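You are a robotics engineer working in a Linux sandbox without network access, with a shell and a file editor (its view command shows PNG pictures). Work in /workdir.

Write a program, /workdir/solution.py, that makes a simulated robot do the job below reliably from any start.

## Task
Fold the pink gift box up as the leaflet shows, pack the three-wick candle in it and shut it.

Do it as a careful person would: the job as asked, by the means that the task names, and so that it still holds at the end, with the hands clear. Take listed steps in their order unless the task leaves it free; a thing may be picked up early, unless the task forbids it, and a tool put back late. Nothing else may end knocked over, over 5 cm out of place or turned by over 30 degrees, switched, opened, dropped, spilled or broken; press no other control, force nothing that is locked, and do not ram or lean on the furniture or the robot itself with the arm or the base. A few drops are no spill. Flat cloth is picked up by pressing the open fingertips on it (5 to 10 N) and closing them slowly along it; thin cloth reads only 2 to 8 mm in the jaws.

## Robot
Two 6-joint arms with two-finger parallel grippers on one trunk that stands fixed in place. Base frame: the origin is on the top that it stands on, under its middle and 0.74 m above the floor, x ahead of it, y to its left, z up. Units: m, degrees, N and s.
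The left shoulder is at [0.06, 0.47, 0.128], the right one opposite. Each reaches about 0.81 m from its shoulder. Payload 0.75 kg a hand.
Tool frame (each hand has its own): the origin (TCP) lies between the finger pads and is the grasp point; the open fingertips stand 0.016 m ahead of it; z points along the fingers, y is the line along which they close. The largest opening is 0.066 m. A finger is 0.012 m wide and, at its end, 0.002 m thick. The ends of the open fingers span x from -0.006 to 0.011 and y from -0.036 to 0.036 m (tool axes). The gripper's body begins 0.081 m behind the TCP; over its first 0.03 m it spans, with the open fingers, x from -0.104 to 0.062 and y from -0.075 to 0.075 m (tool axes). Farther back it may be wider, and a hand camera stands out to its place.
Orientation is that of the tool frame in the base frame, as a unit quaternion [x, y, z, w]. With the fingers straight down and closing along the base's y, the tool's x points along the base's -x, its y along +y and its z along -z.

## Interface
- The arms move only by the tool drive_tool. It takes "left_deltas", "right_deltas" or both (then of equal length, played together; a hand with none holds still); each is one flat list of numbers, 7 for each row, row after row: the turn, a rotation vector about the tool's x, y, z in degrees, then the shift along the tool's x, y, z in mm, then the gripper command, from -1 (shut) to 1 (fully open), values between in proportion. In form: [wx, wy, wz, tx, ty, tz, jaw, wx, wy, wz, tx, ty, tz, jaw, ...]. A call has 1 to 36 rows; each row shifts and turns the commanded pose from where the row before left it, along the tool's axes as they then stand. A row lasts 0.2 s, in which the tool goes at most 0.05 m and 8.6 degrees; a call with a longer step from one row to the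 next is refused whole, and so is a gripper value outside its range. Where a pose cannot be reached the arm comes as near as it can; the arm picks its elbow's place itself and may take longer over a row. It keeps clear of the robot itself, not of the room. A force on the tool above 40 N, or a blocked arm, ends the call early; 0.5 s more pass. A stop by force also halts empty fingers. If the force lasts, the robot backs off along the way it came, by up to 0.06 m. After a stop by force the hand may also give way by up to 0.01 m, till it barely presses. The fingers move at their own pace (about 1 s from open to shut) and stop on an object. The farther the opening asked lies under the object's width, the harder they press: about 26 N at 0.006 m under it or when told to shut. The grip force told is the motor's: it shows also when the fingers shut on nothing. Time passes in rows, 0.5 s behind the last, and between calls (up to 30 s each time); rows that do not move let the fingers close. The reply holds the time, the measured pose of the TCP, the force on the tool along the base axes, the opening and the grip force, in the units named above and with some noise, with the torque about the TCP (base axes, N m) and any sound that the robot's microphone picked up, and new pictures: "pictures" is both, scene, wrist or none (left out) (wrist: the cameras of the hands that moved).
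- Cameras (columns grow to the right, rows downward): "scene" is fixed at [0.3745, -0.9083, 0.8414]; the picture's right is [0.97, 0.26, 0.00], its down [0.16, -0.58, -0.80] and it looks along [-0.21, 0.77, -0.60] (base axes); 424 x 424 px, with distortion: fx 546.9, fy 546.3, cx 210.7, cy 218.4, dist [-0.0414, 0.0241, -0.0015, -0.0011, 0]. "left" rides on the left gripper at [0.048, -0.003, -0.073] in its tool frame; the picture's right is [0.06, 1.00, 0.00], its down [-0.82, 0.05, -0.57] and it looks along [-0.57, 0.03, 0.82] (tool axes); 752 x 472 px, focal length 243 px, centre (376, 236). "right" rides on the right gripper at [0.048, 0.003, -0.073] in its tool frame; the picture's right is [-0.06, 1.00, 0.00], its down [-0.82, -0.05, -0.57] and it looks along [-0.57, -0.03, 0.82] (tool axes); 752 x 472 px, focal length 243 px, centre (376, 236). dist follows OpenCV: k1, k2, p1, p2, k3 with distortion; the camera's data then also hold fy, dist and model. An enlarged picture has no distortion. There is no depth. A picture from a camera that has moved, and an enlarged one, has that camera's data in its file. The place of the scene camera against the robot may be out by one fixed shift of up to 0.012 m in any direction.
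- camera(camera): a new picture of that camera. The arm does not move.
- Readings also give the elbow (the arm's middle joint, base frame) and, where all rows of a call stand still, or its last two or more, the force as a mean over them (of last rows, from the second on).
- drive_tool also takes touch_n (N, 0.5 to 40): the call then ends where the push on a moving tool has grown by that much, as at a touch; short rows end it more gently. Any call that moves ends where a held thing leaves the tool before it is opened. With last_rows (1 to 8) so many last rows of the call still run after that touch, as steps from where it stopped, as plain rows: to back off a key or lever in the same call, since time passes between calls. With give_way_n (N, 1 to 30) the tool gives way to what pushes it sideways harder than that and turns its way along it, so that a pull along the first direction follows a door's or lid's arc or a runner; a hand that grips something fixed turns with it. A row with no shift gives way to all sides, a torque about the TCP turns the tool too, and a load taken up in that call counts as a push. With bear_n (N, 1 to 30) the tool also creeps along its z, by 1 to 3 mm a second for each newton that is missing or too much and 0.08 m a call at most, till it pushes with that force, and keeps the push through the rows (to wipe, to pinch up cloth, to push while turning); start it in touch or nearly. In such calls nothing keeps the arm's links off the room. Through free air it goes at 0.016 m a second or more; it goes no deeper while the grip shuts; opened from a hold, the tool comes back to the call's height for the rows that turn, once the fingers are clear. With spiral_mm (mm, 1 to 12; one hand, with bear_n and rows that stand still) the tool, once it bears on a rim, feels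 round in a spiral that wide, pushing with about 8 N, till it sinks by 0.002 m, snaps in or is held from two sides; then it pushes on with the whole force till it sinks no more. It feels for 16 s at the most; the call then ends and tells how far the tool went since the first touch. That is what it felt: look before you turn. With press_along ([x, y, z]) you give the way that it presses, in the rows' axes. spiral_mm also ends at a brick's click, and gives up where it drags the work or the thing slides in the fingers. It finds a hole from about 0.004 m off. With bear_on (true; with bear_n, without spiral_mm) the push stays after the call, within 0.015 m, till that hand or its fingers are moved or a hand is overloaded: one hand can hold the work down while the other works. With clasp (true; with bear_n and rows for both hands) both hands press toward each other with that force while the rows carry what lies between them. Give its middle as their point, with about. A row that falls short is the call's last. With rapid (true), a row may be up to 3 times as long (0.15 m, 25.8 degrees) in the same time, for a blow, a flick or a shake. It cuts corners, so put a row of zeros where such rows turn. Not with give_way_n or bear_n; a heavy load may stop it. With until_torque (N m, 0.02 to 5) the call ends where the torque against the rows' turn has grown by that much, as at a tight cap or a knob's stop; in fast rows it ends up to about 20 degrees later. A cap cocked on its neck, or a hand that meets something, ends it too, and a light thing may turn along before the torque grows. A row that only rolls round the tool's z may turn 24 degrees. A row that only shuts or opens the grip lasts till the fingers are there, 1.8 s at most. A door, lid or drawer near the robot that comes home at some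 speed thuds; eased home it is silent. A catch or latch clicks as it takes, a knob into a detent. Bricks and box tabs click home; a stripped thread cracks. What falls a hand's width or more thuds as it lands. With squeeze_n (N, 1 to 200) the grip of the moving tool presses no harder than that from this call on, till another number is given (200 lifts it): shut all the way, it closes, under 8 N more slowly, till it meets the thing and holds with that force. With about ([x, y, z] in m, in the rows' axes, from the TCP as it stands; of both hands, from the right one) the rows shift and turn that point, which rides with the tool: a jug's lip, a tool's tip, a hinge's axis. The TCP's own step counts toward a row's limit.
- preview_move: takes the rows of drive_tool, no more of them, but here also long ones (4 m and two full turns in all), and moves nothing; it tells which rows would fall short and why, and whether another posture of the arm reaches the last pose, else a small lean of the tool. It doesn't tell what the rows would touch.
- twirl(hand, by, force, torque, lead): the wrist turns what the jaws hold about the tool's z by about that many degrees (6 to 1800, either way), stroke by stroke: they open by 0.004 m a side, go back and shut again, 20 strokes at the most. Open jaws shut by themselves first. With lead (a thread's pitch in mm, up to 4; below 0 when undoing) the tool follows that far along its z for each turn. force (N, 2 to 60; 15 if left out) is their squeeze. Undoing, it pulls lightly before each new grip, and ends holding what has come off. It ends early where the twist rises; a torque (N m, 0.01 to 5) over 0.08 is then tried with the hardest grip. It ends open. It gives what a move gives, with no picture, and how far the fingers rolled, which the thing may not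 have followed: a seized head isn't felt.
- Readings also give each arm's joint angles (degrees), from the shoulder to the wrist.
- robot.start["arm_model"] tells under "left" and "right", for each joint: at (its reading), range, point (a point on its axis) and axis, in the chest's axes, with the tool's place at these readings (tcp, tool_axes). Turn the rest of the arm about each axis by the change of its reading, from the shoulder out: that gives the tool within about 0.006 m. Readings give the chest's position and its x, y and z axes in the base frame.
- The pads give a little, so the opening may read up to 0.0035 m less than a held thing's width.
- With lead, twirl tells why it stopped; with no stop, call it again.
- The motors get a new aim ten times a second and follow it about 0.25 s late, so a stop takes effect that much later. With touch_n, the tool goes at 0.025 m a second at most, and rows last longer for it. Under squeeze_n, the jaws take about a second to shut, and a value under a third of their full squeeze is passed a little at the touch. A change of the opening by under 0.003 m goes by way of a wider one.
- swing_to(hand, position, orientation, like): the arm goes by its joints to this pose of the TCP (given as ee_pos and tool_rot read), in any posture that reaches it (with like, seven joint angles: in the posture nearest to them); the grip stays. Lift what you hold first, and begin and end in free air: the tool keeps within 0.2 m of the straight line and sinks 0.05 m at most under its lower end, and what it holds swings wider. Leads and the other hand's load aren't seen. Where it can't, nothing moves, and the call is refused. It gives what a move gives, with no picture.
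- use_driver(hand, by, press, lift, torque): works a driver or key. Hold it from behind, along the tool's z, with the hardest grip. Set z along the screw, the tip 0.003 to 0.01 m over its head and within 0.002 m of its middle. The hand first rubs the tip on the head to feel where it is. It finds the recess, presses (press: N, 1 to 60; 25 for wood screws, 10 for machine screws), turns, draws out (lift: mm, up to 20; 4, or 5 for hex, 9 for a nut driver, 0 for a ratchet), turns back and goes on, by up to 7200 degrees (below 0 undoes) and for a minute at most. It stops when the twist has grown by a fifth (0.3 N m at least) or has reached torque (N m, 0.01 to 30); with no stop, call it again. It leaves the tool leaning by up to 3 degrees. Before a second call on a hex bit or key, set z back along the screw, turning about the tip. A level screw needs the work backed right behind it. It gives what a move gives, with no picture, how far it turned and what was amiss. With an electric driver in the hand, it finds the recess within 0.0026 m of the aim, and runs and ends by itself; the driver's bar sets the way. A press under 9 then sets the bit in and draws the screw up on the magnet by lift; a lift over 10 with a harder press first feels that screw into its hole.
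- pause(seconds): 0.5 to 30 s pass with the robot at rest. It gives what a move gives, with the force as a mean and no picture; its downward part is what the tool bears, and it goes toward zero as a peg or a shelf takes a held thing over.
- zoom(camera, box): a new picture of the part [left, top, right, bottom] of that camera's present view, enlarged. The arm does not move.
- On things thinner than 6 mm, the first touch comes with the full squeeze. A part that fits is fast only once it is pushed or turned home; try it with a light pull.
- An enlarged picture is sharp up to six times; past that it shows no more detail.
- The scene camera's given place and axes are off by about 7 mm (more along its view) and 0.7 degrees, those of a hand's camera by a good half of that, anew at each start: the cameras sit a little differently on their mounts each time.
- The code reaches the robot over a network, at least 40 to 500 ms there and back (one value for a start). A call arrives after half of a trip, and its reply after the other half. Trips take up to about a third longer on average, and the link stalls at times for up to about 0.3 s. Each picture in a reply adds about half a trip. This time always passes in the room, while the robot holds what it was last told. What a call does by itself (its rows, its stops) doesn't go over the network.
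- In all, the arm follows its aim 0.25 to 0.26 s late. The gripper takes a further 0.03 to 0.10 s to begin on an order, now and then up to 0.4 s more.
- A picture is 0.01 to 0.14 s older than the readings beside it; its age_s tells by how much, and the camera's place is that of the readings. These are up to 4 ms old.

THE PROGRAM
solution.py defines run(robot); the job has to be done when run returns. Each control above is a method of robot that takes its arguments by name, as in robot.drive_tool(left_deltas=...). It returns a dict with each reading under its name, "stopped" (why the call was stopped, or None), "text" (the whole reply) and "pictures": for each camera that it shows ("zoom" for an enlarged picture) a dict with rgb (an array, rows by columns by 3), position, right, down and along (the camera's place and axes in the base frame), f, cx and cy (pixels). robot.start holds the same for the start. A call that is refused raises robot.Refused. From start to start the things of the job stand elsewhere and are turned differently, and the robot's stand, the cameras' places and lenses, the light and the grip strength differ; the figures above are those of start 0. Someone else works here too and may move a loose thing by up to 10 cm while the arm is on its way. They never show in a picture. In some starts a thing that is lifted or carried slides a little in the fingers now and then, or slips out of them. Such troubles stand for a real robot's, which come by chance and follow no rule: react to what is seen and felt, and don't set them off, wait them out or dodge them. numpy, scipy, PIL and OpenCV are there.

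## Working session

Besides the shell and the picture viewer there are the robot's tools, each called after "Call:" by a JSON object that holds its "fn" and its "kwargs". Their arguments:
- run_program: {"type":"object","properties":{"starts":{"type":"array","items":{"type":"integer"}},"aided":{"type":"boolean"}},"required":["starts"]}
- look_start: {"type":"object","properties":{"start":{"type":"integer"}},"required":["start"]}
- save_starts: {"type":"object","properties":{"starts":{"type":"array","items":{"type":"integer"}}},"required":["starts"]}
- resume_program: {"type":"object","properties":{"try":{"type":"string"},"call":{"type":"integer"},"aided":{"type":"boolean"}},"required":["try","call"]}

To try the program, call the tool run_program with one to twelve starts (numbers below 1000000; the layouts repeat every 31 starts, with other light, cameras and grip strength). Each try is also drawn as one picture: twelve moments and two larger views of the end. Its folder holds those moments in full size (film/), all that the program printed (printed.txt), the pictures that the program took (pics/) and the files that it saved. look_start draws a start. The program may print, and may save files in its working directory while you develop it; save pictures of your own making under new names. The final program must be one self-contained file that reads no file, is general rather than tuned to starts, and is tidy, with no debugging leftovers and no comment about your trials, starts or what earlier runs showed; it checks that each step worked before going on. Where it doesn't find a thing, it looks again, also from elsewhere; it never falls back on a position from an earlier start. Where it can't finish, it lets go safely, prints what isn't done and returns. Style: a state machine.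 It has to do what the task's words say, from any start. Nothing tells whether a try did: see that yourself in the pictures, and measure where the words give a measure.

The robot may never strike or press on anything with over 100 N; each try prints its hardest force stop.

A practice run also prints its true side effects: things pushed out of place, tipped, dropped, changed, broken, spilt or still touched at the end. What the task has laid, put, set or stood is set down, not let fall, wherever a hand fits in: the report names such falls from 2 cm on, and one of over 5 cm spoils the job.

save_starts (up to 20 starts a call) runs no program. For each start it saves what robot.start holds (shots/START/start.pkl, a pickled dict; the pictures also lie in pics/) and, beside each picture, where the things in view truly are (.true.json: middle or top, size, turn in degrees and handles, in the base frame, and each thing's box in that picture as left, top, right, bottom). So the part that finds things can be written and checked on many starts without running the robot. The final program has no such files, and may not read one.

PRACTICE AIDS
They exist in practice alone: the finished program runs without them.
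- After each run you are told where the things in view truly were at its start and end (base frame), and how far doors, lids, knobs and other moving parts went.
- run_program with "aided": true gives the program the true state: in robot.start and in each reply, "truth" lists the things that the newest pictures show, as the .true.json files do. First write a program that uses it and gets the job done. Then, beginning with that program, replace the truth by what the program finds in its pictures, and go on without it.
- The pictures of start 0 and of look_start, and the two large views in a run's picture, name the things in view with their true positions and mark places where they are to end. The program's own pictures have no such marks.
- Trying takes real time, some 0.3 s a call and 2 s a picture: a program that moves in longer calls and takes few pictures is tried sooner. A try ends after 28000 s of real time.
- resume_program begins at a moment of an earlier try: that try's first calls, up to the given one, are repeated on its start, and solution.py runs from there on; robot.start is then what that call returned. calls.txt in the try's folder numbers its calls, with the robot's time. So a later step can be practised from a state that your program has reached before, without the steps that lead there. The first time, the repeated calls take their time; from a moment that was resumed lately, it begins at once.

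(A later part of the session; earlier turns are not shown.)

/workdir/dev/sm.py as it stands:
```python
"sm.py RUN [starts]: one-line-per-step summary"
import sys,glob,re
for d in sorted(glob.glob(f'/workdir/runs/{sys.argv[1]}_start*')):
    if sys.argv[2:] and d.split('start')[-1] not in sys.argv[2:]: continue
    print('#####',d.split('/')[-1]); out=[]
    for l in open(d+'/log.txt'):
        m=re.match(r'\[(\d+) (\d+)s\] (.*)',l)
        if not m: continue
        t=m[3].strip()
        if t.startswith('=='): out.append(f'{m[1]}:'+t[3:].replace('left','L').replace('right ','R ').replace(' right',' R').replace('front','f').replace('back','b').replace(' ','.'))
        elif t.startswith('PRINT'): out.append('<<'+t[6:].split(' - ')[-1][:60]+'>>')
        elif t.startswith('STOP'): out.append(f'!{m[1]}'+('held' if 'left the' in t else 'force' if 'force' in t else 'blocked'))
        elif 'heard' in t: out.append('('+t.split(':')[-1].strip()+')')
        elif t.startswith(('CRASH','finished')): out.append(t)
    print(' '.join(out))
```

Call:
{"fn": "run_program", "kwargs": {"starts": [1,2,3,4,5,10,19,22], "aided": true}}

```text
start 1: the program ran to its end; ended at 835 s after 427 calls; force stops 0; side effects: none; picture: runs/079_start1/film.png
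truly, at the start (base frame, m): pink gift box middle [0.188, -0.005, 0.002], turned 80.0 degrees; three-wick candle middle [0.121, 0.293, 0.017], turned -174.0 degrees; pink gift box inside top [0.184, -0.004, 0.003], turned 80.0 degrees; pink gift box front wall middle [0.267, -0.018, 0.002], turned to 0.0 degrees (shut 90.0, open 0.0); pink gift box right front ear middle [0.284, 0.089, 0.002], turned to -0.0 degrees (shut 90.0, open 0.0); pink gift box left front ear middle [0.248, -0.125, 0.002], turned to -0.0 degrees (shut 90.0, open 0.0); pink gift box right outer wall middle [0.207, 0.109, 0.002], turned to -0.0 degrees (shut 90.0, open 0.0); pink gift box right wall top middle [0.211, 0.138, 0.002], turned to 0.0 degrees (shut 90.0, open 0.0); pink gift box left outer wall middle [0.169, -0.118, 0.002], turned to -0.0 degrees (shut 90.0, open 0.0); pink gift box right inner wall middle [0.216, 0.167, 0.002], turned to 0.0 degrees (shut 90.0, open 0.0); pink gift box left wall top middle [0.164, -0.148, 0.002], turned to 0.0 degrees (shut 90.0, open 0.0); pink gift box back wall middle [0.108, 0.009, 0.002], turned to -0.0 degrees (shut 90.0, open 0.0); pink gift box left inner wall middle [0.159, -0.177, 0.002], turned to 0.0 degrees (shut 90.0, open 0.0); pink gift box right back ear middle [0.127, 0.115, 0.002], turned to 0.0 degrees (shut 90.0, open 0.0); pink gift box left back ear middle [0.092, -0.099, 0.002], turned to 0.0 degrees (shut 90.0, open 0.0); pink gift box lid middle [0.03, 0.022, 0.002], turned to -0.0 degrees (shut 90.0, open 0.0)
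truly, at the end (base frame, m): pink gift box middle [0.212, -0.009, 0.001], turned 90.0 degrees; pink gift box left wall top middle [0.212, -0.095, 0.054], turned to 89.5 degrees (shut 90.0, open 0.0); pink gift box right wall top middle [0.212, 0.076, 0.055], turned to 88.2 degrees (shut 90.0, open 0.0); pink gift box left front ear middle [0.244, -0.095, 0.028], turned to 89.4 degrees (shut 90.0, open 0.0); pink gift box left outer wall middle [0.212, -0.098, 0.028], turned to 89.5 degrees (shut 90.0, open 0.0); pink gift box left lid wing middle [0.212, -0.087, 0.033], turned to 88.8 degrees (shut 90.0, open 0.0); pink gift box left inner wall middle [0.212, -0.091, 0.028], turned to 89.7 degrees (shut 90.0, open 0.0); pink gift box right front ear middle [0.245, 0.076, 0.028], turned to 89.4 degrees (shut 90.0, open 0.0); pink gift box right outer wall middle [0.212, 0.079, 0.028], turned to 89.5 degrees (shut 90.0, open 0.0); pink gift box right lid wing middle [0.212, 0.068, 0.033], turned to 88.8 degrees (shut 90.0, open 0.0); pink gift box right inner wall middle [0.212, 0.072, 0.029], turned to 91.0 degrees (shut 90.0, open 0.0); pink gift box lid middle [0.212, -0.009, 0.052], turned to 91.1 degrees (shut 90.0, open 0.0); pink gift box front wall middle [0.268, -0.01, 0.028], turned to 86.4 degrees (shut 90.0, open 0.0); pink gift box tuck flap middle [0.264, -0.01, 0.027], turned to 88.3 degrees (shut 90.0, open 0.0); pink gift box back wall middle [0.159, -0.009, 0.028], turned to 91.4 degrees (shut 90.0, open 0.0)
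truly, parts that move: pink gift box front wall turns from 90 (shut) to 0 (open) degrees: 0 at the start, 0 to 137 on the way, 86.4 at the end; pink gift box right front ear turns from 90 (shut) to 0 (open) degrees: -0 at the start, -1.6 to 165.2 on the way, 89.4 at the end; pink gift box left front ear turns from 90 (shut) to 0 (open) degrees: -0 at the start, -25.5 to 169.7 on the way, 89.4 at the end; pink gift box right outer wall turns from 90 (shut) to 0 (open) degrees: -0 at the start, -0.3 to 90.5 on the way, 89.5 at the end; pink gift box right wall top turns from 90 (shut) to 0 (open) degrees: 0 at the start, 0 to 96.6 on the way, 88.2 at the end; pink gift box left outer wall turns from 90 (shut) to 0 (open) degrees: -0 at the start, -0.1 to 90.5 on the way, 89.5 at the end; pink gift box right inner wall turns from 90 (shut) to 0 (open) degrees: 0 at the start, -0.1 to 109.3 on the way, 91 at the end; pink gift box left wall top turns from 90 (shut) to 0 (open) degrees: 0 at the start, 0 to 92.5 on the way, 89.5 at the end

start 2: the program ran to its end; ended at 907 s after 412 calls; force stops 0; side effects: none; picture: runs/079_start2/film.png
truly, at the start (base frame, m): pink gift box middle [0.148, 0.005, 0.002], turned 113.0 degrees; three-wick candle middle [0.073, 0.298, 0.017], turned -142.0 degrees; pink gift box inside top [0.144, 0.003, 0.003], turned 113.0 degrees; pink gift box right front ear middle [0.178, 0.135, 0.002], turned to -0.0 degrees (shut 90.0, open 0.0); pink gift box left inner wall middle [0.215, -0.156, 0.002], turned to 0.0 degrees (shut 90.0, open 0.0); pink gift box right inner wall middle [0.08, 0.165, 0.002], turned to 0.0 degrees (shut 90.0, open 0.0); pink gift box right wall top middle [0.091, 0.138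, 0.002], turned to 0.0 degrees (shut 90.0, open 0.0); pink gift box left wall top middle [0.204, -0.129, 0.002], turned to 0.0 degrees (shut 90.0, open 0.0); pink gift box right outer wall middle [0.103, 0.111, 0.002], turned to -0.0 degrees (shut 90.0, open 0.0)
truly, at the end (base frame, m): pink gift box middle [0.216, -0.012, 0.001], turned 92.0 degrees; pink gift box left wall top middle [0.219, -0.098, 0.054], turned to 90.0 degrees (shut 90.0, open 0.0); pink gift box right wall top middle [0.213, 0.073, 0.054], turned to 89.5 degrees (shut 90.0, open 0.0); pink gift box left lid wing middle [0.221, -0.09, 0.038], turned to 88.6 degrees (shut 90.0, open 0.0); pink gift box left outer wall middle [0.219, -0.101, 0.028], turned to 89.5 degrees (shut 90.0, open 0.0); pink gift box left front ear middle [0.251, -0.096, 0.028], turned to 89.4 degrees (shut 90.0, open 0.0); pink gift box left inner wall middle [0.219, -0.094, 0.028], turned to 89.3 degrees (shut 90.0, open 0.0); pink gift box right front ear middle [0.244, 0.074, 0.028], turned to 89.4 degrees (shut 90.0, open 0.0); pink gift box right outer wall middle [0.213, 0.076, 0.028], turned to 89.5 degrees (shut 90.0, open 0.0); pink gift box right lid wing middle [0.215, 0.065, 0.038], turned to 88.6 degrees (shut 90.0, open 0.0); pink gift box right inner wall middle [0.213, 0.069, 0.028], turned to 89.7 degrees (shut 90.0, open 0.0); pink gift box lid middle [0.216, -0.012, 0.057], turned to 85.4 degrees (shut 90.0, open 0.0); pink gift box tuck flap middle [0.268, -0.01, 0.037], turned to 93.3 degrees (shut 90.0, open 0.0); pink gift box front wall middle [0.271, -0.01, 0.028], turned to 87.1 degrees (shut 90.0, open 0.0); pink gift box back wall middle [0.163, -0.014, 0.028], turned to 91.4 degrees (shut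 90.0, open 0.0)
truly, parts that move: pink gift box right front ear turns from 90 (shut) to 0 (open) degrees: -0 at the start, -1.3 to 169.7 on the way, 89.4 at the end; pink gift box left inner wall turns from 90 (shut) to 0 (open) degrees: 0 at the start, 0 to 104.6 on the way, 89.3 at the end; pink gift box right inner wall turns from 90 (shut) to 0 (open) degrees: 0 at the start, -0.1 to 105.2 on the way, 89.7 at the end; pink gift box right wall top turns from 90 (shut) to 0 (open) degrees: 0 at the start, 0 to 98.5 on the way, 89.5 at the end; pink gift box left wall top turns from 90 (shut) to 0 (open) degrees: 0 at the start, 0 to 99.3 on the way, 90 at the end; pink gift box right outer wall turns from 90 (shut) to 0 (open) degrees: -0 at the start, -0.2 to 90.5 on the way, 89.5 at the end; pink gift box front wall turns from 90 (shut) to 0 (open) degrees: 0 at the start, 0 to 136.7 on the way, 87.1 at the end; pink gift box right back ear turns from 90 (shut) to 0 (open) degrees: 0 at the start, -48.6 to 155 on the way, 89.5 at the end

start 3: the program ran to its end; ended at 968 s after 463 calls; force stops 0; side effects: none; picture: runs/079_start3/film.png
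truly, at the start (base frame, m): pink gift box middle [0.131, 0.004, 0.002], turned 99.0 degrees; three-wick candle middle [0.195, 0.259, 0.017], turned -40.0 degrees; pink gift box inside top [0.127, 0.004, 0.003], turned 99.0 degrees; pink gift box right front ear middle [0.192, 0.124, 0.002], turned to -0.0 degrees (shut 90.0, open 0.0); pink gift box right inner wall middle [0.103, 0.176, 0.002], turned to 0.0 degrees (shut 90.0, open 0.0); pink gift box right wall top middle [0.108, 0.147, 0.002], turned to 0.0 degrees (shut 90.0, open 0.0); pink gift box right outer wall middle [0.112, 0.118, 0.002], turned to -0.0 degrees (shut 90.0, open 0.0); pink gift box left inner wall middle [0.159, -0.167, 0.002], turned to 0.0 degrees (shut 90.0, open 0.0); pink gift box front wall middle [0.21, 0.017, 0.002], turned to 0.0 degrees (shut 90.0, open 0.0); pink gift box right back ear middle [0.035, 0.099, 0.002], turned to 0.0 degrees (shut 90.0, open 0.0)
truly, at the end (base frame, m): pink gift box middle [0.22, -0.007, 0.002], turned 90.0 degrees; three-wick candle middle [0.243, 0.195, 0.017], turned -90.0 degrees; pink gift box inside top [0.216, -0.007, 0.003], turned 90.0 degrees; pink gift box left lid wing middle [0.159, -0.103, 0.108], turned to 0.3 degrees (shut 90.0, open 0.0); pink gift box right lid wing middle [0.16, 0.089, 0.108], turned to 0.2 degrees (shut 90.0, open 0.0); pink gift box left wall top middle [0.22, -0.093, 0.055], turned to 89.2 degrees (shut 90.0, open 0.0); pink gift box right wall top middle [0.221, 0.078, 0.055], turned to 89.8 degrees (shut 90.0, open 0.0); pink gift box right outer wall middle [0.221, 0.081, 0.028], turned to 89.4 degrees (shut 90.0, open 0.0); pink gift box left outer wall middle [0.219, -0.096, 0.028], turned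 to 89.4 degrees (shut 90.0, open 0.0); pink gift box right front ear middle [0.251, 0.077, 0.027], turned to 89.5 degrees (shut 90.0, open 0.0); pink gift box right inner wall middle [0.221, 0.074, 0.029], turned to 89.4 degrees (shut 90.0, open 0.0); pink gift box right back ear middle [0.189, 0.078, 0.028], turned to 89.4 degrees (shut 90.0, open 0.0); pink gift box tuck flap middle [0.155, -0.007, 0.182], turned to -0.0 degrees (shut 90.0, open 0.0); pink gift box lid middle [0.16, -0.007, 0.107], turned to -0.3 degrees (shut 90.0, open 0.0); pink gift box front wall middle [0.274, -0.008, 0.028], turned to 89.4 degrees (shut 90.0, open 0.0); pink gift box back wall middle [0.165, -0.007, 0.028], turned to 86.6 degrees (shut 90.0, open 0.0)
truly, parts that move: pink gift box right front ear turns from 90 (shut) to 0 (open) degrees: -0 at the start, -1.7 to 165.7 on the way, 89.5 at the end; pink gift box right inner wall turns from 90 (shut) to 0 (open) degrees: 0 at the start, 0 to 103.8 on the way, 89.4 at the end; pink gift box right wall top turns from 90 (shut) to 0 (open) degrees: 0 at the start, 0 to 99.1 on the way, 89.8 at the end; pink gift box right outer wall turns from 90 (shut) to 0 (open) degrees: -0 at the start, -0.1 to 90.5 on the way, 89.4 at the end; pink gift box left inner wall turns from 90 (shut) to 0 (open) degrees: 0 at the start, 0 to 105.3 on the way, 90 at the end; pink gift box front wall turns from 90 (shut) to 0 (open) degrees: 0 at the start, 0 to 137.2 on the way, 89.4 at the end; pink gift box right back ear turns from 90 (shut) to 0 (open) degrees: 0 at the start, -59.7 to 148.4 on the way, 89.4 at the end; pink gift box back wall turns from 90 (shut) to 0 (open) degrees: -0 at the start, -0 to 157 on the way, 86.6 at the end

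start 4: the program ran to its end; ended at 908 s after 420 calls; force stops 0; side effects: none; picture: runs/079_start4/film.png
truly, at the start (base frame, m): pink gift box middle [0.222, -0.018, 0.002], turned 64.0 degrees; three-wick candle middle [0.203, 0.263, 0.017], turned -61.0 degrees; pink gift box inside top [0.219, -0.017, 0.003], turned 64.0 degrees; pink gift box front wall middle [0.294, -0.053, 0.002], turned to 0.0 degrees (shut 90.0, open 0.0); pink gift box right front ear middle [0.341, 0.045, 0.002], turned to -0.0 degrees (shut 90.0, open 0.0); pink gift box left front ear middle [0.246, -0.151, 0.002], turned to -0.0 degrees (shut 90.0, open 0.0); pink gift box right outer wall middle [0.272, 0.085, 0.002], turned to -0.0 degrees (shut 90.0, open 0.0); pink gift box right wall top middle [0.285, 0.112, 0.002], turned to 0.0 degrees (shut 90.0, open 0.0); pink gift box right inner wall middle [0.298, 0.138, 0.002], turned to 0.0 degrees (shut 90.0, open 0.0); pink gift box left outer wall middle [0.172, -0.122, 0.002], turned to -0.0 degrees (shut 90.0, open 0.0); pink gift box back wall middle [0.15, 0.017, 0.002], turned to -0.0 degrees (shut 90.0, open 0.0); pink gift box right back ear middle [0.198, 0.114, 0.002], turned to 0.0 degrees (shut 90.0, open 0.0); pink gift box left wall top middle [0.159, -0.149, 0.002], turned to 0.0 degrees (shut 90.0, open 0.0); pink gift box left inner wall middle [0.146, -0.175, 0.002], turned to 0.0 degrees (shut 90.0, open 0.0); pink gift box left back ear middle [0.104, -0.081, 0.002], turned to 0.0 degrees (shut 90.0, open 0.0); pink gift box lid middle [0.079, 0.051, 0.002], turned to -0.0 degrees (shut 90.0, open 0.0)
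truly, at the end (base frame, m): pink gift box middle [0.217, -0.006, 0.001], turned 90.0 degrees; pink gift box left wall top middle [0.217, -0.091, 0.054], turned to 89.5 degrees (shut 90.0, open 0.0); pink gift box right wall top middle [0.218, 0.08, 0.054], turned to 89.8 degrees (shut 90.0, open 0.0); pink gift box left front ear middle [0.249, -0.091, 0.028], turned to 89.4 degrees (shut 90.0, open 0.0); pink gift box left lid wing middle [0.219, -0.083, 0.038], turned to 88.6 degrees (shut 90.0, open 0.0); pink gift box left outer wall middle [0.217, -0.094, 0.028], turned to 89.5 degrees (shut 90.0, open 0.0); pink gift box left inner wall middle [0.217, -0.087, 0.028], turned to 89.7 degrees (shut 90.0, open 0.0); pink gift box right front ear middle [0.25, 0.079, 0.028], turned to 89.4 degrees (shut 90.0, open 0.0); pink gift box right outer wall middle [0.218, 0.083, 0.028], turned to 89.5 degrees (shut 90.0, open 0.0); pink gift box right lid wing middle [0.219, 0.072, 0.038], turned to 88.6 degrees (shut 90.0, open 0.0); pink gift box right inner wall middle [0.218, 0.076, 0.028], turned to 89.4 degrees (shut 90.0, open 0.0); pink gift box lid middle [0.217, -0.006, 0.057], turned to 86.0 degrees (shut 90.0, open 0.0); pink gift box tuck flap middle [0.269, -0.006, 0.036], turned to 92.6 degrees (shut 90.0, open 0.0); pink gift box front wall middle [0.273, -0.006, 0.028], turned to 85.9 degrees (shut 90.0, open 0.0); pink gift box back wall middle [0.164, -0.005, 0.028], turned to 91.5 degrees (shut 90.0, open 0.0)
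truly, parts that move: pink gift box front wall turns from 90 (shut) to 0 (open) degrees: 0 at the start, -0.1 to 137.4 on the way, 85.9 at the end; pink gift box right front ear turns from 90 (shut) to 0 (open) degrees: -0 at the start, -1.8 to 163.6 on the way, 89.4 at the end; pink gift box left front ear turns from 90 (shut) to 0 (open) degrees: -0 at the start, -26.2 to 165.5 on the way, 89.4 at the end; pink gift box right outer wall turns from 90 (shut) to 0 (open) degrees: -0 at the start, -0.6 to 90.5 on the way, 89.5 at the end; pink gift box right wall top turns from 90 (shut) to 0 (open) degrees: 0 at the start, 0 to 99.3 on the way, 89.8 at the end; pink gift box right inner wall turns from 90 (shut) to 0 (open) degrees: 0 at the start, -0.1 to 109.2 on the way, 89.4 at the end; pink gift box left outer wall turns from 90 (shut) to 0 (open) degrees: -0 at the start, -0.1 to 90.5 on the way, 89.5 at the end; pink gift box back wall turns from 90 (shut) to 0 (open) degrees: -0 at the start, -0.1 to 152.1 on the way, 91.5 at the end

start 5: the program ran to its end; ended at 816 s after 420 calls; force stops 0; side effects: none; picture: runs/079_start5/film.png
truly, at the start (base frame, m): pink gift box middle [0.183, 0.041, 0.002], turned 54.0 degrees; three-wick candle middle [0.11, 0.261, 0.019], turned -103.0 degrees; pink gift box inside top [0.18, 0.043, 0.003], turned 54.0 degrees; pink gift box right inner wall middle [0.286, 0.182, 0.002], turned to -0.0 degrees (shut 90.0, open 0.0); pink gift box right wall top middle [0.268, 0.158, 0.002], turned to -0.0 degrees (shut 90.0, open 0.0); pink gift box right back ear middle [0.183, 0.175, 0.002], turned to 0.0 degrees (shut 90.0, open 0.0)
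truly, at the end (base frame, m): pink gift box middle [0.215, -0.009, 0.001], turned 92.0 degrees; three-wick candle middle [0.215, -0.008, 0.02], turned -88.0 degrees; pink gift box left wall top middle [0.218, -0.094, 0.055], turned to 89.3 degrees (shut 90.0, open 0.0); pink gift box right wall top middle [0.212, 0.076, 0.054], turned to 90.5 degrees (shut 90.0, open 0.0); pink gift box left outer wall middle [0.218, -0.098, 0.028], turned to 89.5 degrees (shut 90.0, open 0.0); pink gift box left lid wing middle [0.219, -0.087, 0.037], turned to 88.7 degrees (shut 90.0, open 0.0); pink gift box left inner wall middle [0.218, -0.091, 0.029], turned to 89.9 degrees (shut 90.0, open 0.0); pink gift box right front ear middle [0.243, 0.077, 0.027], turned to 89.5 degrees (shut 90.0, open 0.0); pink gift box right outer wall middle [0.212, 0.079, 0.028], turned to 89.5 degrees (shut 90.0, open 0.0); pink gift box right lid wing middle [0.213, 0.068, 0.037], turned to 88.7 degrees (shut 90.0, open 0.0); pink gift box right inner wall middle [0.212, 0.072, 0.028], turned to 88.7 degrees (shut 90.0, open 0.0); pink gift box lid middle [0.215, -0.009, 0.056], turned to 87.0 degrees (shut 90.0, open 0.0); pink gift box tuck flap middle [0.266, -0.007, 0.034], turned to 92.4 degrees (shut 90.0, open 0.0); pink gift box front wall middle [0.269, -0.007, 0.028], turned to 88.6 degrees (shut 90.0, open 0.0); pink gift box back wall middle [0.162, -0.011, 0.028], turned to 91.4 degrees (shut 90.0, open 0.0)
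truly, parts that move: pink gift box right inner wall turns from 90 (shut) to 0 (open) degrees: -0 at the start, -0 to 109.3 on the way, 88.7 at the end; pink gift box right wall top turns from 90 (shut) to 0 (open) degrees: -0 at the start, -0 to 99 on the way, 90.5 at the end; pink gift box right back ear turns from 90 (shut) to 0 (open) degrees: 0 at the start, -44.8 to 153.7 on the way, 89.5 at the end; pink gift box right outer wall turns from 90 (shut) to 0 (open) degrees: 0 at the start, -0.4 to 90.5 on the way, 89.5 at the end; pink gift box right front ear turns from 90 (shut) to 0 (open) degrees: 0 at the start, -1.6 to 166.1 on the way, 89.5 at the end; pink gift box right lid wing turns from 90 (shut) to 0 (open) degrees: -0.1 at the start, -0.2 to 163.9 on the way, 88.7 at the end; pink gift box back wall turns from 90 (shut) to 0 (open) degrees: -0 at the start, -0 to 154.3 on the way, 91.4 at the end; pink gift box lid turns from 90 (shut) to 0 (open) degrees: -0 at the start, -3.5 to 87.1 on the way, 87 at the end

start 10: the program ran to its end; ended at 926 s after 464 calls; force stops 0; side effects: none; picture: runs/079_start10/film.png
truly, at the start (base frame, m): pink gift box middle [0.18, 0.045, 0.002], turned 111.0 degrees; three-wick candle middle [0.091, 0.285, 0.017], turned 37.0 degrees; pink gift box inside top [0.176, 0.043, 0.003], turned 111.0 degrees; pink gift box right front ear middle [0.215, 0.174, 0.002], turned to -0.0 degrees (shut 90.0, open 0.0); pink gift box right inner wall middle [0.118, 0.207, 0.002], turned to 0.0 degrees (shut 90.0, open 0.0); pink gift box left inner wall middle [0.241, -0.118, 0.002], turned to 0.0 degrees (shut 90.0, open 0.0); pink gift box right wall top middle [0.128, 0.18, 0.002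], turned to 0.0 degrees (shut 90.0, open 0.0); pink gift box right outer wall middle [0.139, 0.152, 0.002], turned to -0.0 degrees (shut 90.0, open 0.0)
truly, at the end (base frame, m): pink gift box middle [0.224, -0.008, 0.001], turned 91.0 degrees; pink gift box left wall top middle [0.227, -0.093, 0.055], turned to 87.5 degrees (shut 90.0, open 0.0); pink gift box right wall top middle [0.222, 0.077, 0.054], turned to 89.8 degrees (shut 90.0, open 0.0); pink gift box left outer wall middle [0.227, -0.096, 0.028], turned to 89.5 degrees (shut 90.0, open 0.0); pink gift box left front ear middle [0.259, -0.092, 0.028], turned to 89.4 degrees (shut 90.0, open 0.0); pink gift box left lid wing middle [0.228, -0.085, 0.037], turned to 88.7 degrees (shut 90.0, open 0.0); pink gift box left inner wall middle [0.226, -0.089, 0.029], turned to 91.7 degrees (shut 90.0, open 0.0); pink gift box right front ear middle [0.254, 0.078, 0.028], turned to 89.4 degrees (shut 90.0, open 0.0); pink gift box right outer wall middle [0.222, 0.081, 0.028], turned to 89.5 degrees (shut 90.0, open 0.0); pink gift box right lid wing middle [0.224, 0.07, 0.037], turned to 88.7 degrees (shut 90.0, open 0.0); pink gift box right inner wall middle [0.222, 0.073, 0.028], turned to 89.4 degrees (shut 90.0, open 0.0); pink gift box lid middle [0.224, -0.008, 0.056], turned to 86.7 degrees (shut 90.0, open 0.0); pink gift box tuck flap middle [0.276, -0.007, 0.035], turned to 92.2 degrees (shut 90.0, open 0.0); pink gift box front wall middle [0.28, -0.007, 0.028], turned to 86.6 degrees (shut 90.0, open 0.0); pink gift box back wall middle [0.171, -0.009, 0.028], turned to 91.4 degrees (shut 90.0, open 0.0)
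truly, parts that move: pink gift box right front ear turns from 90 (shut) to 0 (open) degrees: -0 at the start, -1.7 to 165.2 on the way, 89.4 at the end; pink gift box right inner wall turns from 90 (shut) to 0 (open) degrees: 0 at the start, 0 to 104.5 on the way, 89.4 at the end; pink gift box left inner wall turns from 90 (shut) to 0 (open) degrees: 0 at the start, 0 to 105 on the way, 91.7 at the end; pink gift box right wall top turns from 90 (shut) to 0 (open) degrees: 0 at the start, 0 to 99.1 on the way, 89.8 at the end; pink gift box right outer wall turns from 90 (shut) to 0 (open) degrees: -0 at the start, -0.1 to 90.5 on the way, 89.5 at the end; pink gift box front wall turns from 90 (shut) to 0 (open) degrees: 0 at the start, -0.1 to 137.3 on the way, 86.6 at the end; pink gift box right back ear turns from 90 (shut) to 0 (open) degrees: 0 at the start, -47.6 to 152 on the way, 89.5 at the end; pink gift box left front ear turns from 90 (shut) to 0 (open) degrees: -0 at the start, -26.3 to 163.2 on the way, 89.4 at the end

start 19: the program ran to its end; ended at 808 s after 409 calls; force stops 0; side effects: none; picture: runs/079_start19/film.png
truly, at the start (base frame, m): pink gift box middle [0.162, -0.087, 0.002], turned 67.0 degrees; three-wick candle middle [0.104, 0.29, 0.017], turned 36.0 degrees; pink gift box inside top [0.159, -0.086, 0.003], turned 67.0 degrees; pink gift box front wall middle [0.236, -0.118, 0.002], turned to 0.0 degrees (shut 90.0, open 0.0); pink gift box right inner wall middle [0.229, 0.073, 0.002], turned to 0.0 degrees (shut 90.0, open 0.0); pink gift box right front ear middle [0.277, -0.018, 0.002], turned to -0.0 degrees (shut 90.0, open 0.0); pink gift box right wall top middle [0.218, 0.046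, 0.002], turned to 0.0 degrees (shut 90.0, open 0.0); pink gift box left front ear middle [0.194, -0.218, 0.002], turned to -0.0 degrees (shut 90.0, open 0.0); pink gift box right outer wall middle [0.207, 0.019, 0.002], turned to -0.0 degrees (shut 90.0, open 0.0); pink gift box left outer wall middle [0.118, -0.194, 0.002], turned to -0.0 degrees (shut 90.0, open 0.0); pink gift box right back ear middle [0.131, 0.043, 0.002], turned to 0.0 degrees (shut 90.0, open 0.0); pink gift box back wall middle [0.088, -0.056, 0.002], turned to -0.0 degrees (shut 90.0, open 0.0); pink gift box left inner wall middle [0.095, -0.248, 0.002], turned to 0.0 degrees (shut 90.0, open 0.0); pink gift box left back ear middle [0.048, -0.157, 0.002], turned to 0.0 degrees (shut 90.0, open 0.0); pink gift box right lid wing middle [0.051, 0.063, 0.002], turned to 0.0 degrees (shut 90.0, open 0.0); pink gift box lid middle [0.015, -0.026, 0.002], turned to -0.0 degrees (shut 90.0, open 0.0)
truly, at the end (base frame, m): pink gift box middle [0.229, -0.004, 0.001], turned 91.0 degrees; three-wick candle middle [0.229, 0.0, 0.02], turned 91.0 degrees; pink gift box left wall top middle [0.231, -0.089, 0.055], turned to 87.8 degrees (shut 90.0, open 0.0); pink gift box right wall top middle [0.227, 0.082, 0.055], turned to 87.6 degrees (shut 90.0, open 0.0); pink gift box left outer wall middle [0.231, -0.092, 0.028], turned to 89.5 degrees (shut 90.0, open 0.0); pink gift box left lid wing middle [0.233, -0.081, 0.038], turned to 88.6 degrees (shut 90.0, open 0.0); pink gift box left front ear middle [0.263, -0.088, 0.028], turned to 89.4 degrees (shut 90.0, open 0.0); pink gift box left inner wall middle [0.231, -0.085, 0.029], turned to 91.4 degrees (shut 90.0, open 0.0); pink gift box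 right outer wall middle [0.227, 0.085, 0.028], turned to 89.5 degrees (shut 90.0, open 0.0); pink gift box right front ear middle [0.259, 0.082, 0.028], turned to 89.4 degrees (shut 90.0, open 0.0); pink gift box right lid wing middle [0.229, 0.074, 0.038], turned to 89.5 degrees (shut 90.0, open 0.0); pink gift box right inner wall middle [0.227, 0.078, 0.029], turned to 91.6 degrees (shut 90.0, open 0.0); pink gift box lid middle [0.229, -0.004, 0.057], turned to 85.8 degrees (shut 90.0, open 0.0); pink gift box tuck flap middle [0.281, -0.002, 0.036], turned to 92.9 degrees (shut 90.0, open 0.0); pink gift box front wall middle [0.285, -0.002, 0.028], turned to 86.5 degrees (shut 90.0, open 0.0); pink gift box back wall middle [0.176, -0.005, 0.028], turned to 91.4 degrees (shut 90.0, open 0.0)
truly, parts that move: pink gift box front wall turns from 90 (shut) to 0 (open) degrees: 0 at the start, -0.1 to 136.8 on the way, 86.5 at the end; pink gift box right inner wall turns from 90 (shut) to 0 (open) degrees: 0 at the start, -0.1 to 109.2 on the way, 91.6 at the end; pink gift box right front ear turns from 90 (shut) to 0 (open) degrees: -0 at the start, -1.3 to 172 on the way, 89.4 at the end; pink gift box right wall top turns from 90 (shut) to 0 (open) degrees: 0 at the start, 0 to 98.8 on the way, 87.6 at the end; pink gift box left front ear turns from 90 (shut) to 0 (open) degrees: -0 at the start, -26 to 165.7 on the way, 89.4 at the end; pink gift box right outer wall turns from 90 (shut) to 0 (open) degrees: -0 at the start, -0.4 to 90.5 on the way, 89.5 at the end; pink gift box left outer wall turns from 90 (shut) to 0 (open) degrees: -0 at the start, -0.1 to 90.5 on the way, 89.5 at the end; pink gift box right back ear turns from 90 (shut) to 0 (open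) degrees: 0 at the start, -48.1 to 153.7 on the way, 89.5 at the end

start 22: the program ran to its end; ended at 831 s after 396 calls; force stops 0; side effects: none; picture: runs/079_start22/film.png
truly, at the start (base frame, m): pink gift box middle [0.162, -0.007, 0.002], turned 92.0 degrees; three-wick candle middle [0.167, 0.255, 0.019], turned -115.0 degrees; pink gift box front wall middle [0.242, -0.005, 0.002], turned to 0.0 degrees (shut 90.0, open 0.0); pink gift box left front ear middle [0.245, -0.113, 0.002], turned to -0.0 degrees (shut 90.0, open 0.0); pink gift box right front ear middle [0.238, 0.103, 0.002], turned to -0.0 degrees (shut 90.0, open 0.0); pink gift box left outer wall middle [0.166, -0.122, 0.002], turned to -0.0 degrees (shut 90.0, open 0.0); pink gift box left wall top middle [0.167, -0.152, 0.002], turned to 0.0 degrees (shut 90.0, open 0.0); pink gift box right outer wall middle [0.159, 0.108, 0.002], turned to 0.0 degrees (shut 90.0, open 0.0); pink gift box left inner wall middle [0.168, -0.181, 0.002], turned to 0.0 degrees (shut 90.0, open 0.0); pink gift box back wall middle [0.082, -0.01, 0.002], turned to -0.0 degrees (shut 90.0, open 0.0); pink gift box right inner wall middle [0.157, 0.167, 0.002], turned to -0.0 degrees (shut 90.0, open 0.0); pink gift box left back ear middle [0.086, -0.118, 0.002], turned to 0.0 degrees (shut 90.0, open 0.0); pink gift box lid middle [0.003, -0.012, 0.002], turned to -0.0 degrees (shut 90.0, open 0.0); pink gift box left lid wing middle [0.005, -0.109, 0.002], turned to 0.0 degrees (shut 90.0, open 0.0); pink gift box right lid wing middle [-0.001, 0.084, 0.002], turned to 0.0 degrees (shut 90.0, open 0.0)
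truly, at the end (base frame, m): pink gift box middle [0.216, -0.007, 0.001], turned 91.0 degrees; pink gift box left wall top middle [0.217, -0.092, 0.054], turned to 89.8 degrees (shut 90.0, open 0.0); pink gift box right wall top middle [0.215, 0.078, 0.055], turned to 89.2 degrees (shut 90.0, open 0.0); pink gift box left front ear middle [0.25, -0.092, 0.029], turned to 89.4 degrees (shut 90.0, open 0.0); pink gift box left outer wall middle [0.217, -0.096, 0.028], turned to 89.5 degrees (shut 90.0, open 0.0); pink gift box left lid wing middle [0.217, -0.084, 0.034], turned to 88.8 degrees (shut 90.0, open 0.0); pink gift box left inner wall middle [0.217, -0.088, 0.028], turned to 89.4 degrees (shut 90.0, open 0.0); pink gift box right front ear middle [0.248, 0.078, 0.029], turned to 89.4 degrees (shut 90.0, open 0.0); pink gift box right outer wall middle [0.215, 0.082, 0.028], turned to 89.5 degrees (shut 90.0, open 0.0); pink gift box right lid wing middle [0.216, 0.07, 0.034], turned to 88.8 degrees (shut 90.0, open 0.0); pink gift box right inner wall middle [0.215, 0.074, 0.029], turned to 90.0 degrees (shut 90.0, open 0.0); pink gift box lid middle [0.216, -0.007, 0.053], turned to 89.9 degrees (shut 90.0, open 0.0); pink gift box tuck flap middle [0.268, -0.007, 0.029], turned to 89.3 degrees (shut 90.0, open 0.0); pink gift box front wall middle [0.273, -0.007, 0.028], turned to 84.3 degrees (shut 90.0, open 0.0); pink gift box back wall middle [0.163, -0.008, 0.028], turned to 91.4 degrees (shut 90.0, open 0.0)
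truly, parts that move: pink gift box front wall turns from 90 (shut) to 0 (open) degrees: 0 at the start, 0 to 137.2 on the way, 84.3 at the end; pink gift box left front ear turns from 90 (shut) to 0 (open) degrees: -0 at the start, -25.9 to 164.7 on the way, 89.4 at the end; pink gift box right front ear turns from 90 (shut) to 0 (open) degrees: -0 at the start, -1.8 to 166.8 on the way, 89.4 at the end; pink gift box left outer wall turns from 90 (shut) to 0 (open) degrees: -0 at the start, -0 to 90.5 on the way, 89.5 at the end; pink gift box left wall top turns from 90 (shut) to 0 (open) degrees: 0 at the start, -0.1 to 98.9 on the way, 89.8 at the end; pink gift box right outer wall turns from 90 (shut) to 0 (open) degrees: 0 at the start, -0.2 to 90.5 on the way, 89.5 at the end; pink gift box left inner wall turns from 90 (shut) to 0 (open) degrees: 0 at the start, -0.1 to 107.2 on the way, 89.4 at the end; pink gift box back wall turns from 90 (shut) to 0 (open) degrees: -0 at the start, -0 to 152.8 on the way, 91.4 at the end
```

```bash
cd /workdir && ls src dev && wc -l src/*.py
```

```text
dev:
an.py
c29.py
cal.pkl
clr.py
core.py
crop.py
data.py
dr.sh
dry.py
dry2.py
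dry_extra.py
e1.py
e10.py
e11.py
e12.py
e13.py
e14.py
e15.py
e16.py
e17.py
e18.py
e19.py
e2.py
e20.py
e21.py
e22.py
e23.py
e24.py
e3.py
e4.py
e5.py
e6.py
e7.py
e8.py
e9.py
ed.py
fo.py
geo.py
lg.sh
lib0.py
mk.sh
mk2.sh
mkd.py
mont.py
mot.py
qc.py
rect.py
rs.py
sm.py
srch.py
st.py
state.py
t.py
t2.py
tr.sh
v0.py

src:
a_base.py
b_box.py
c_track.py
c_vision.py
d_rig.py
e_look.py
f_steps.py
g_main.py
x_prev.py
z_debug.py
  131 src/a_base.py
  122 src/b_box.py
    7 src/c_track.py
  243 src/c_vision.py
  271 src/d_rig.py
  148 src/e_look.py
  722 src/f_steps.py
   96 src/g_main.py
   17 src/x_prev.py
  115 src/z_debug.py
 1872 total
```

```bash
cd /workdir && python3 dev/sm.py 079 3 | cut -c1-220 | tail -60
```

```text
##### 079_start3
0:find_blank 17:find_candle 22:drag_blank 35:park_candle 55:survey_again 68:flip_ear.f 90:raise_wall.f 108:slide_to_b_station 120:flip_ear.b 142:raise_wall.b 173:fold_ear.L.f 189:fold_ear.L.b 197:fold_ear.R.f 215:fold_ea
```

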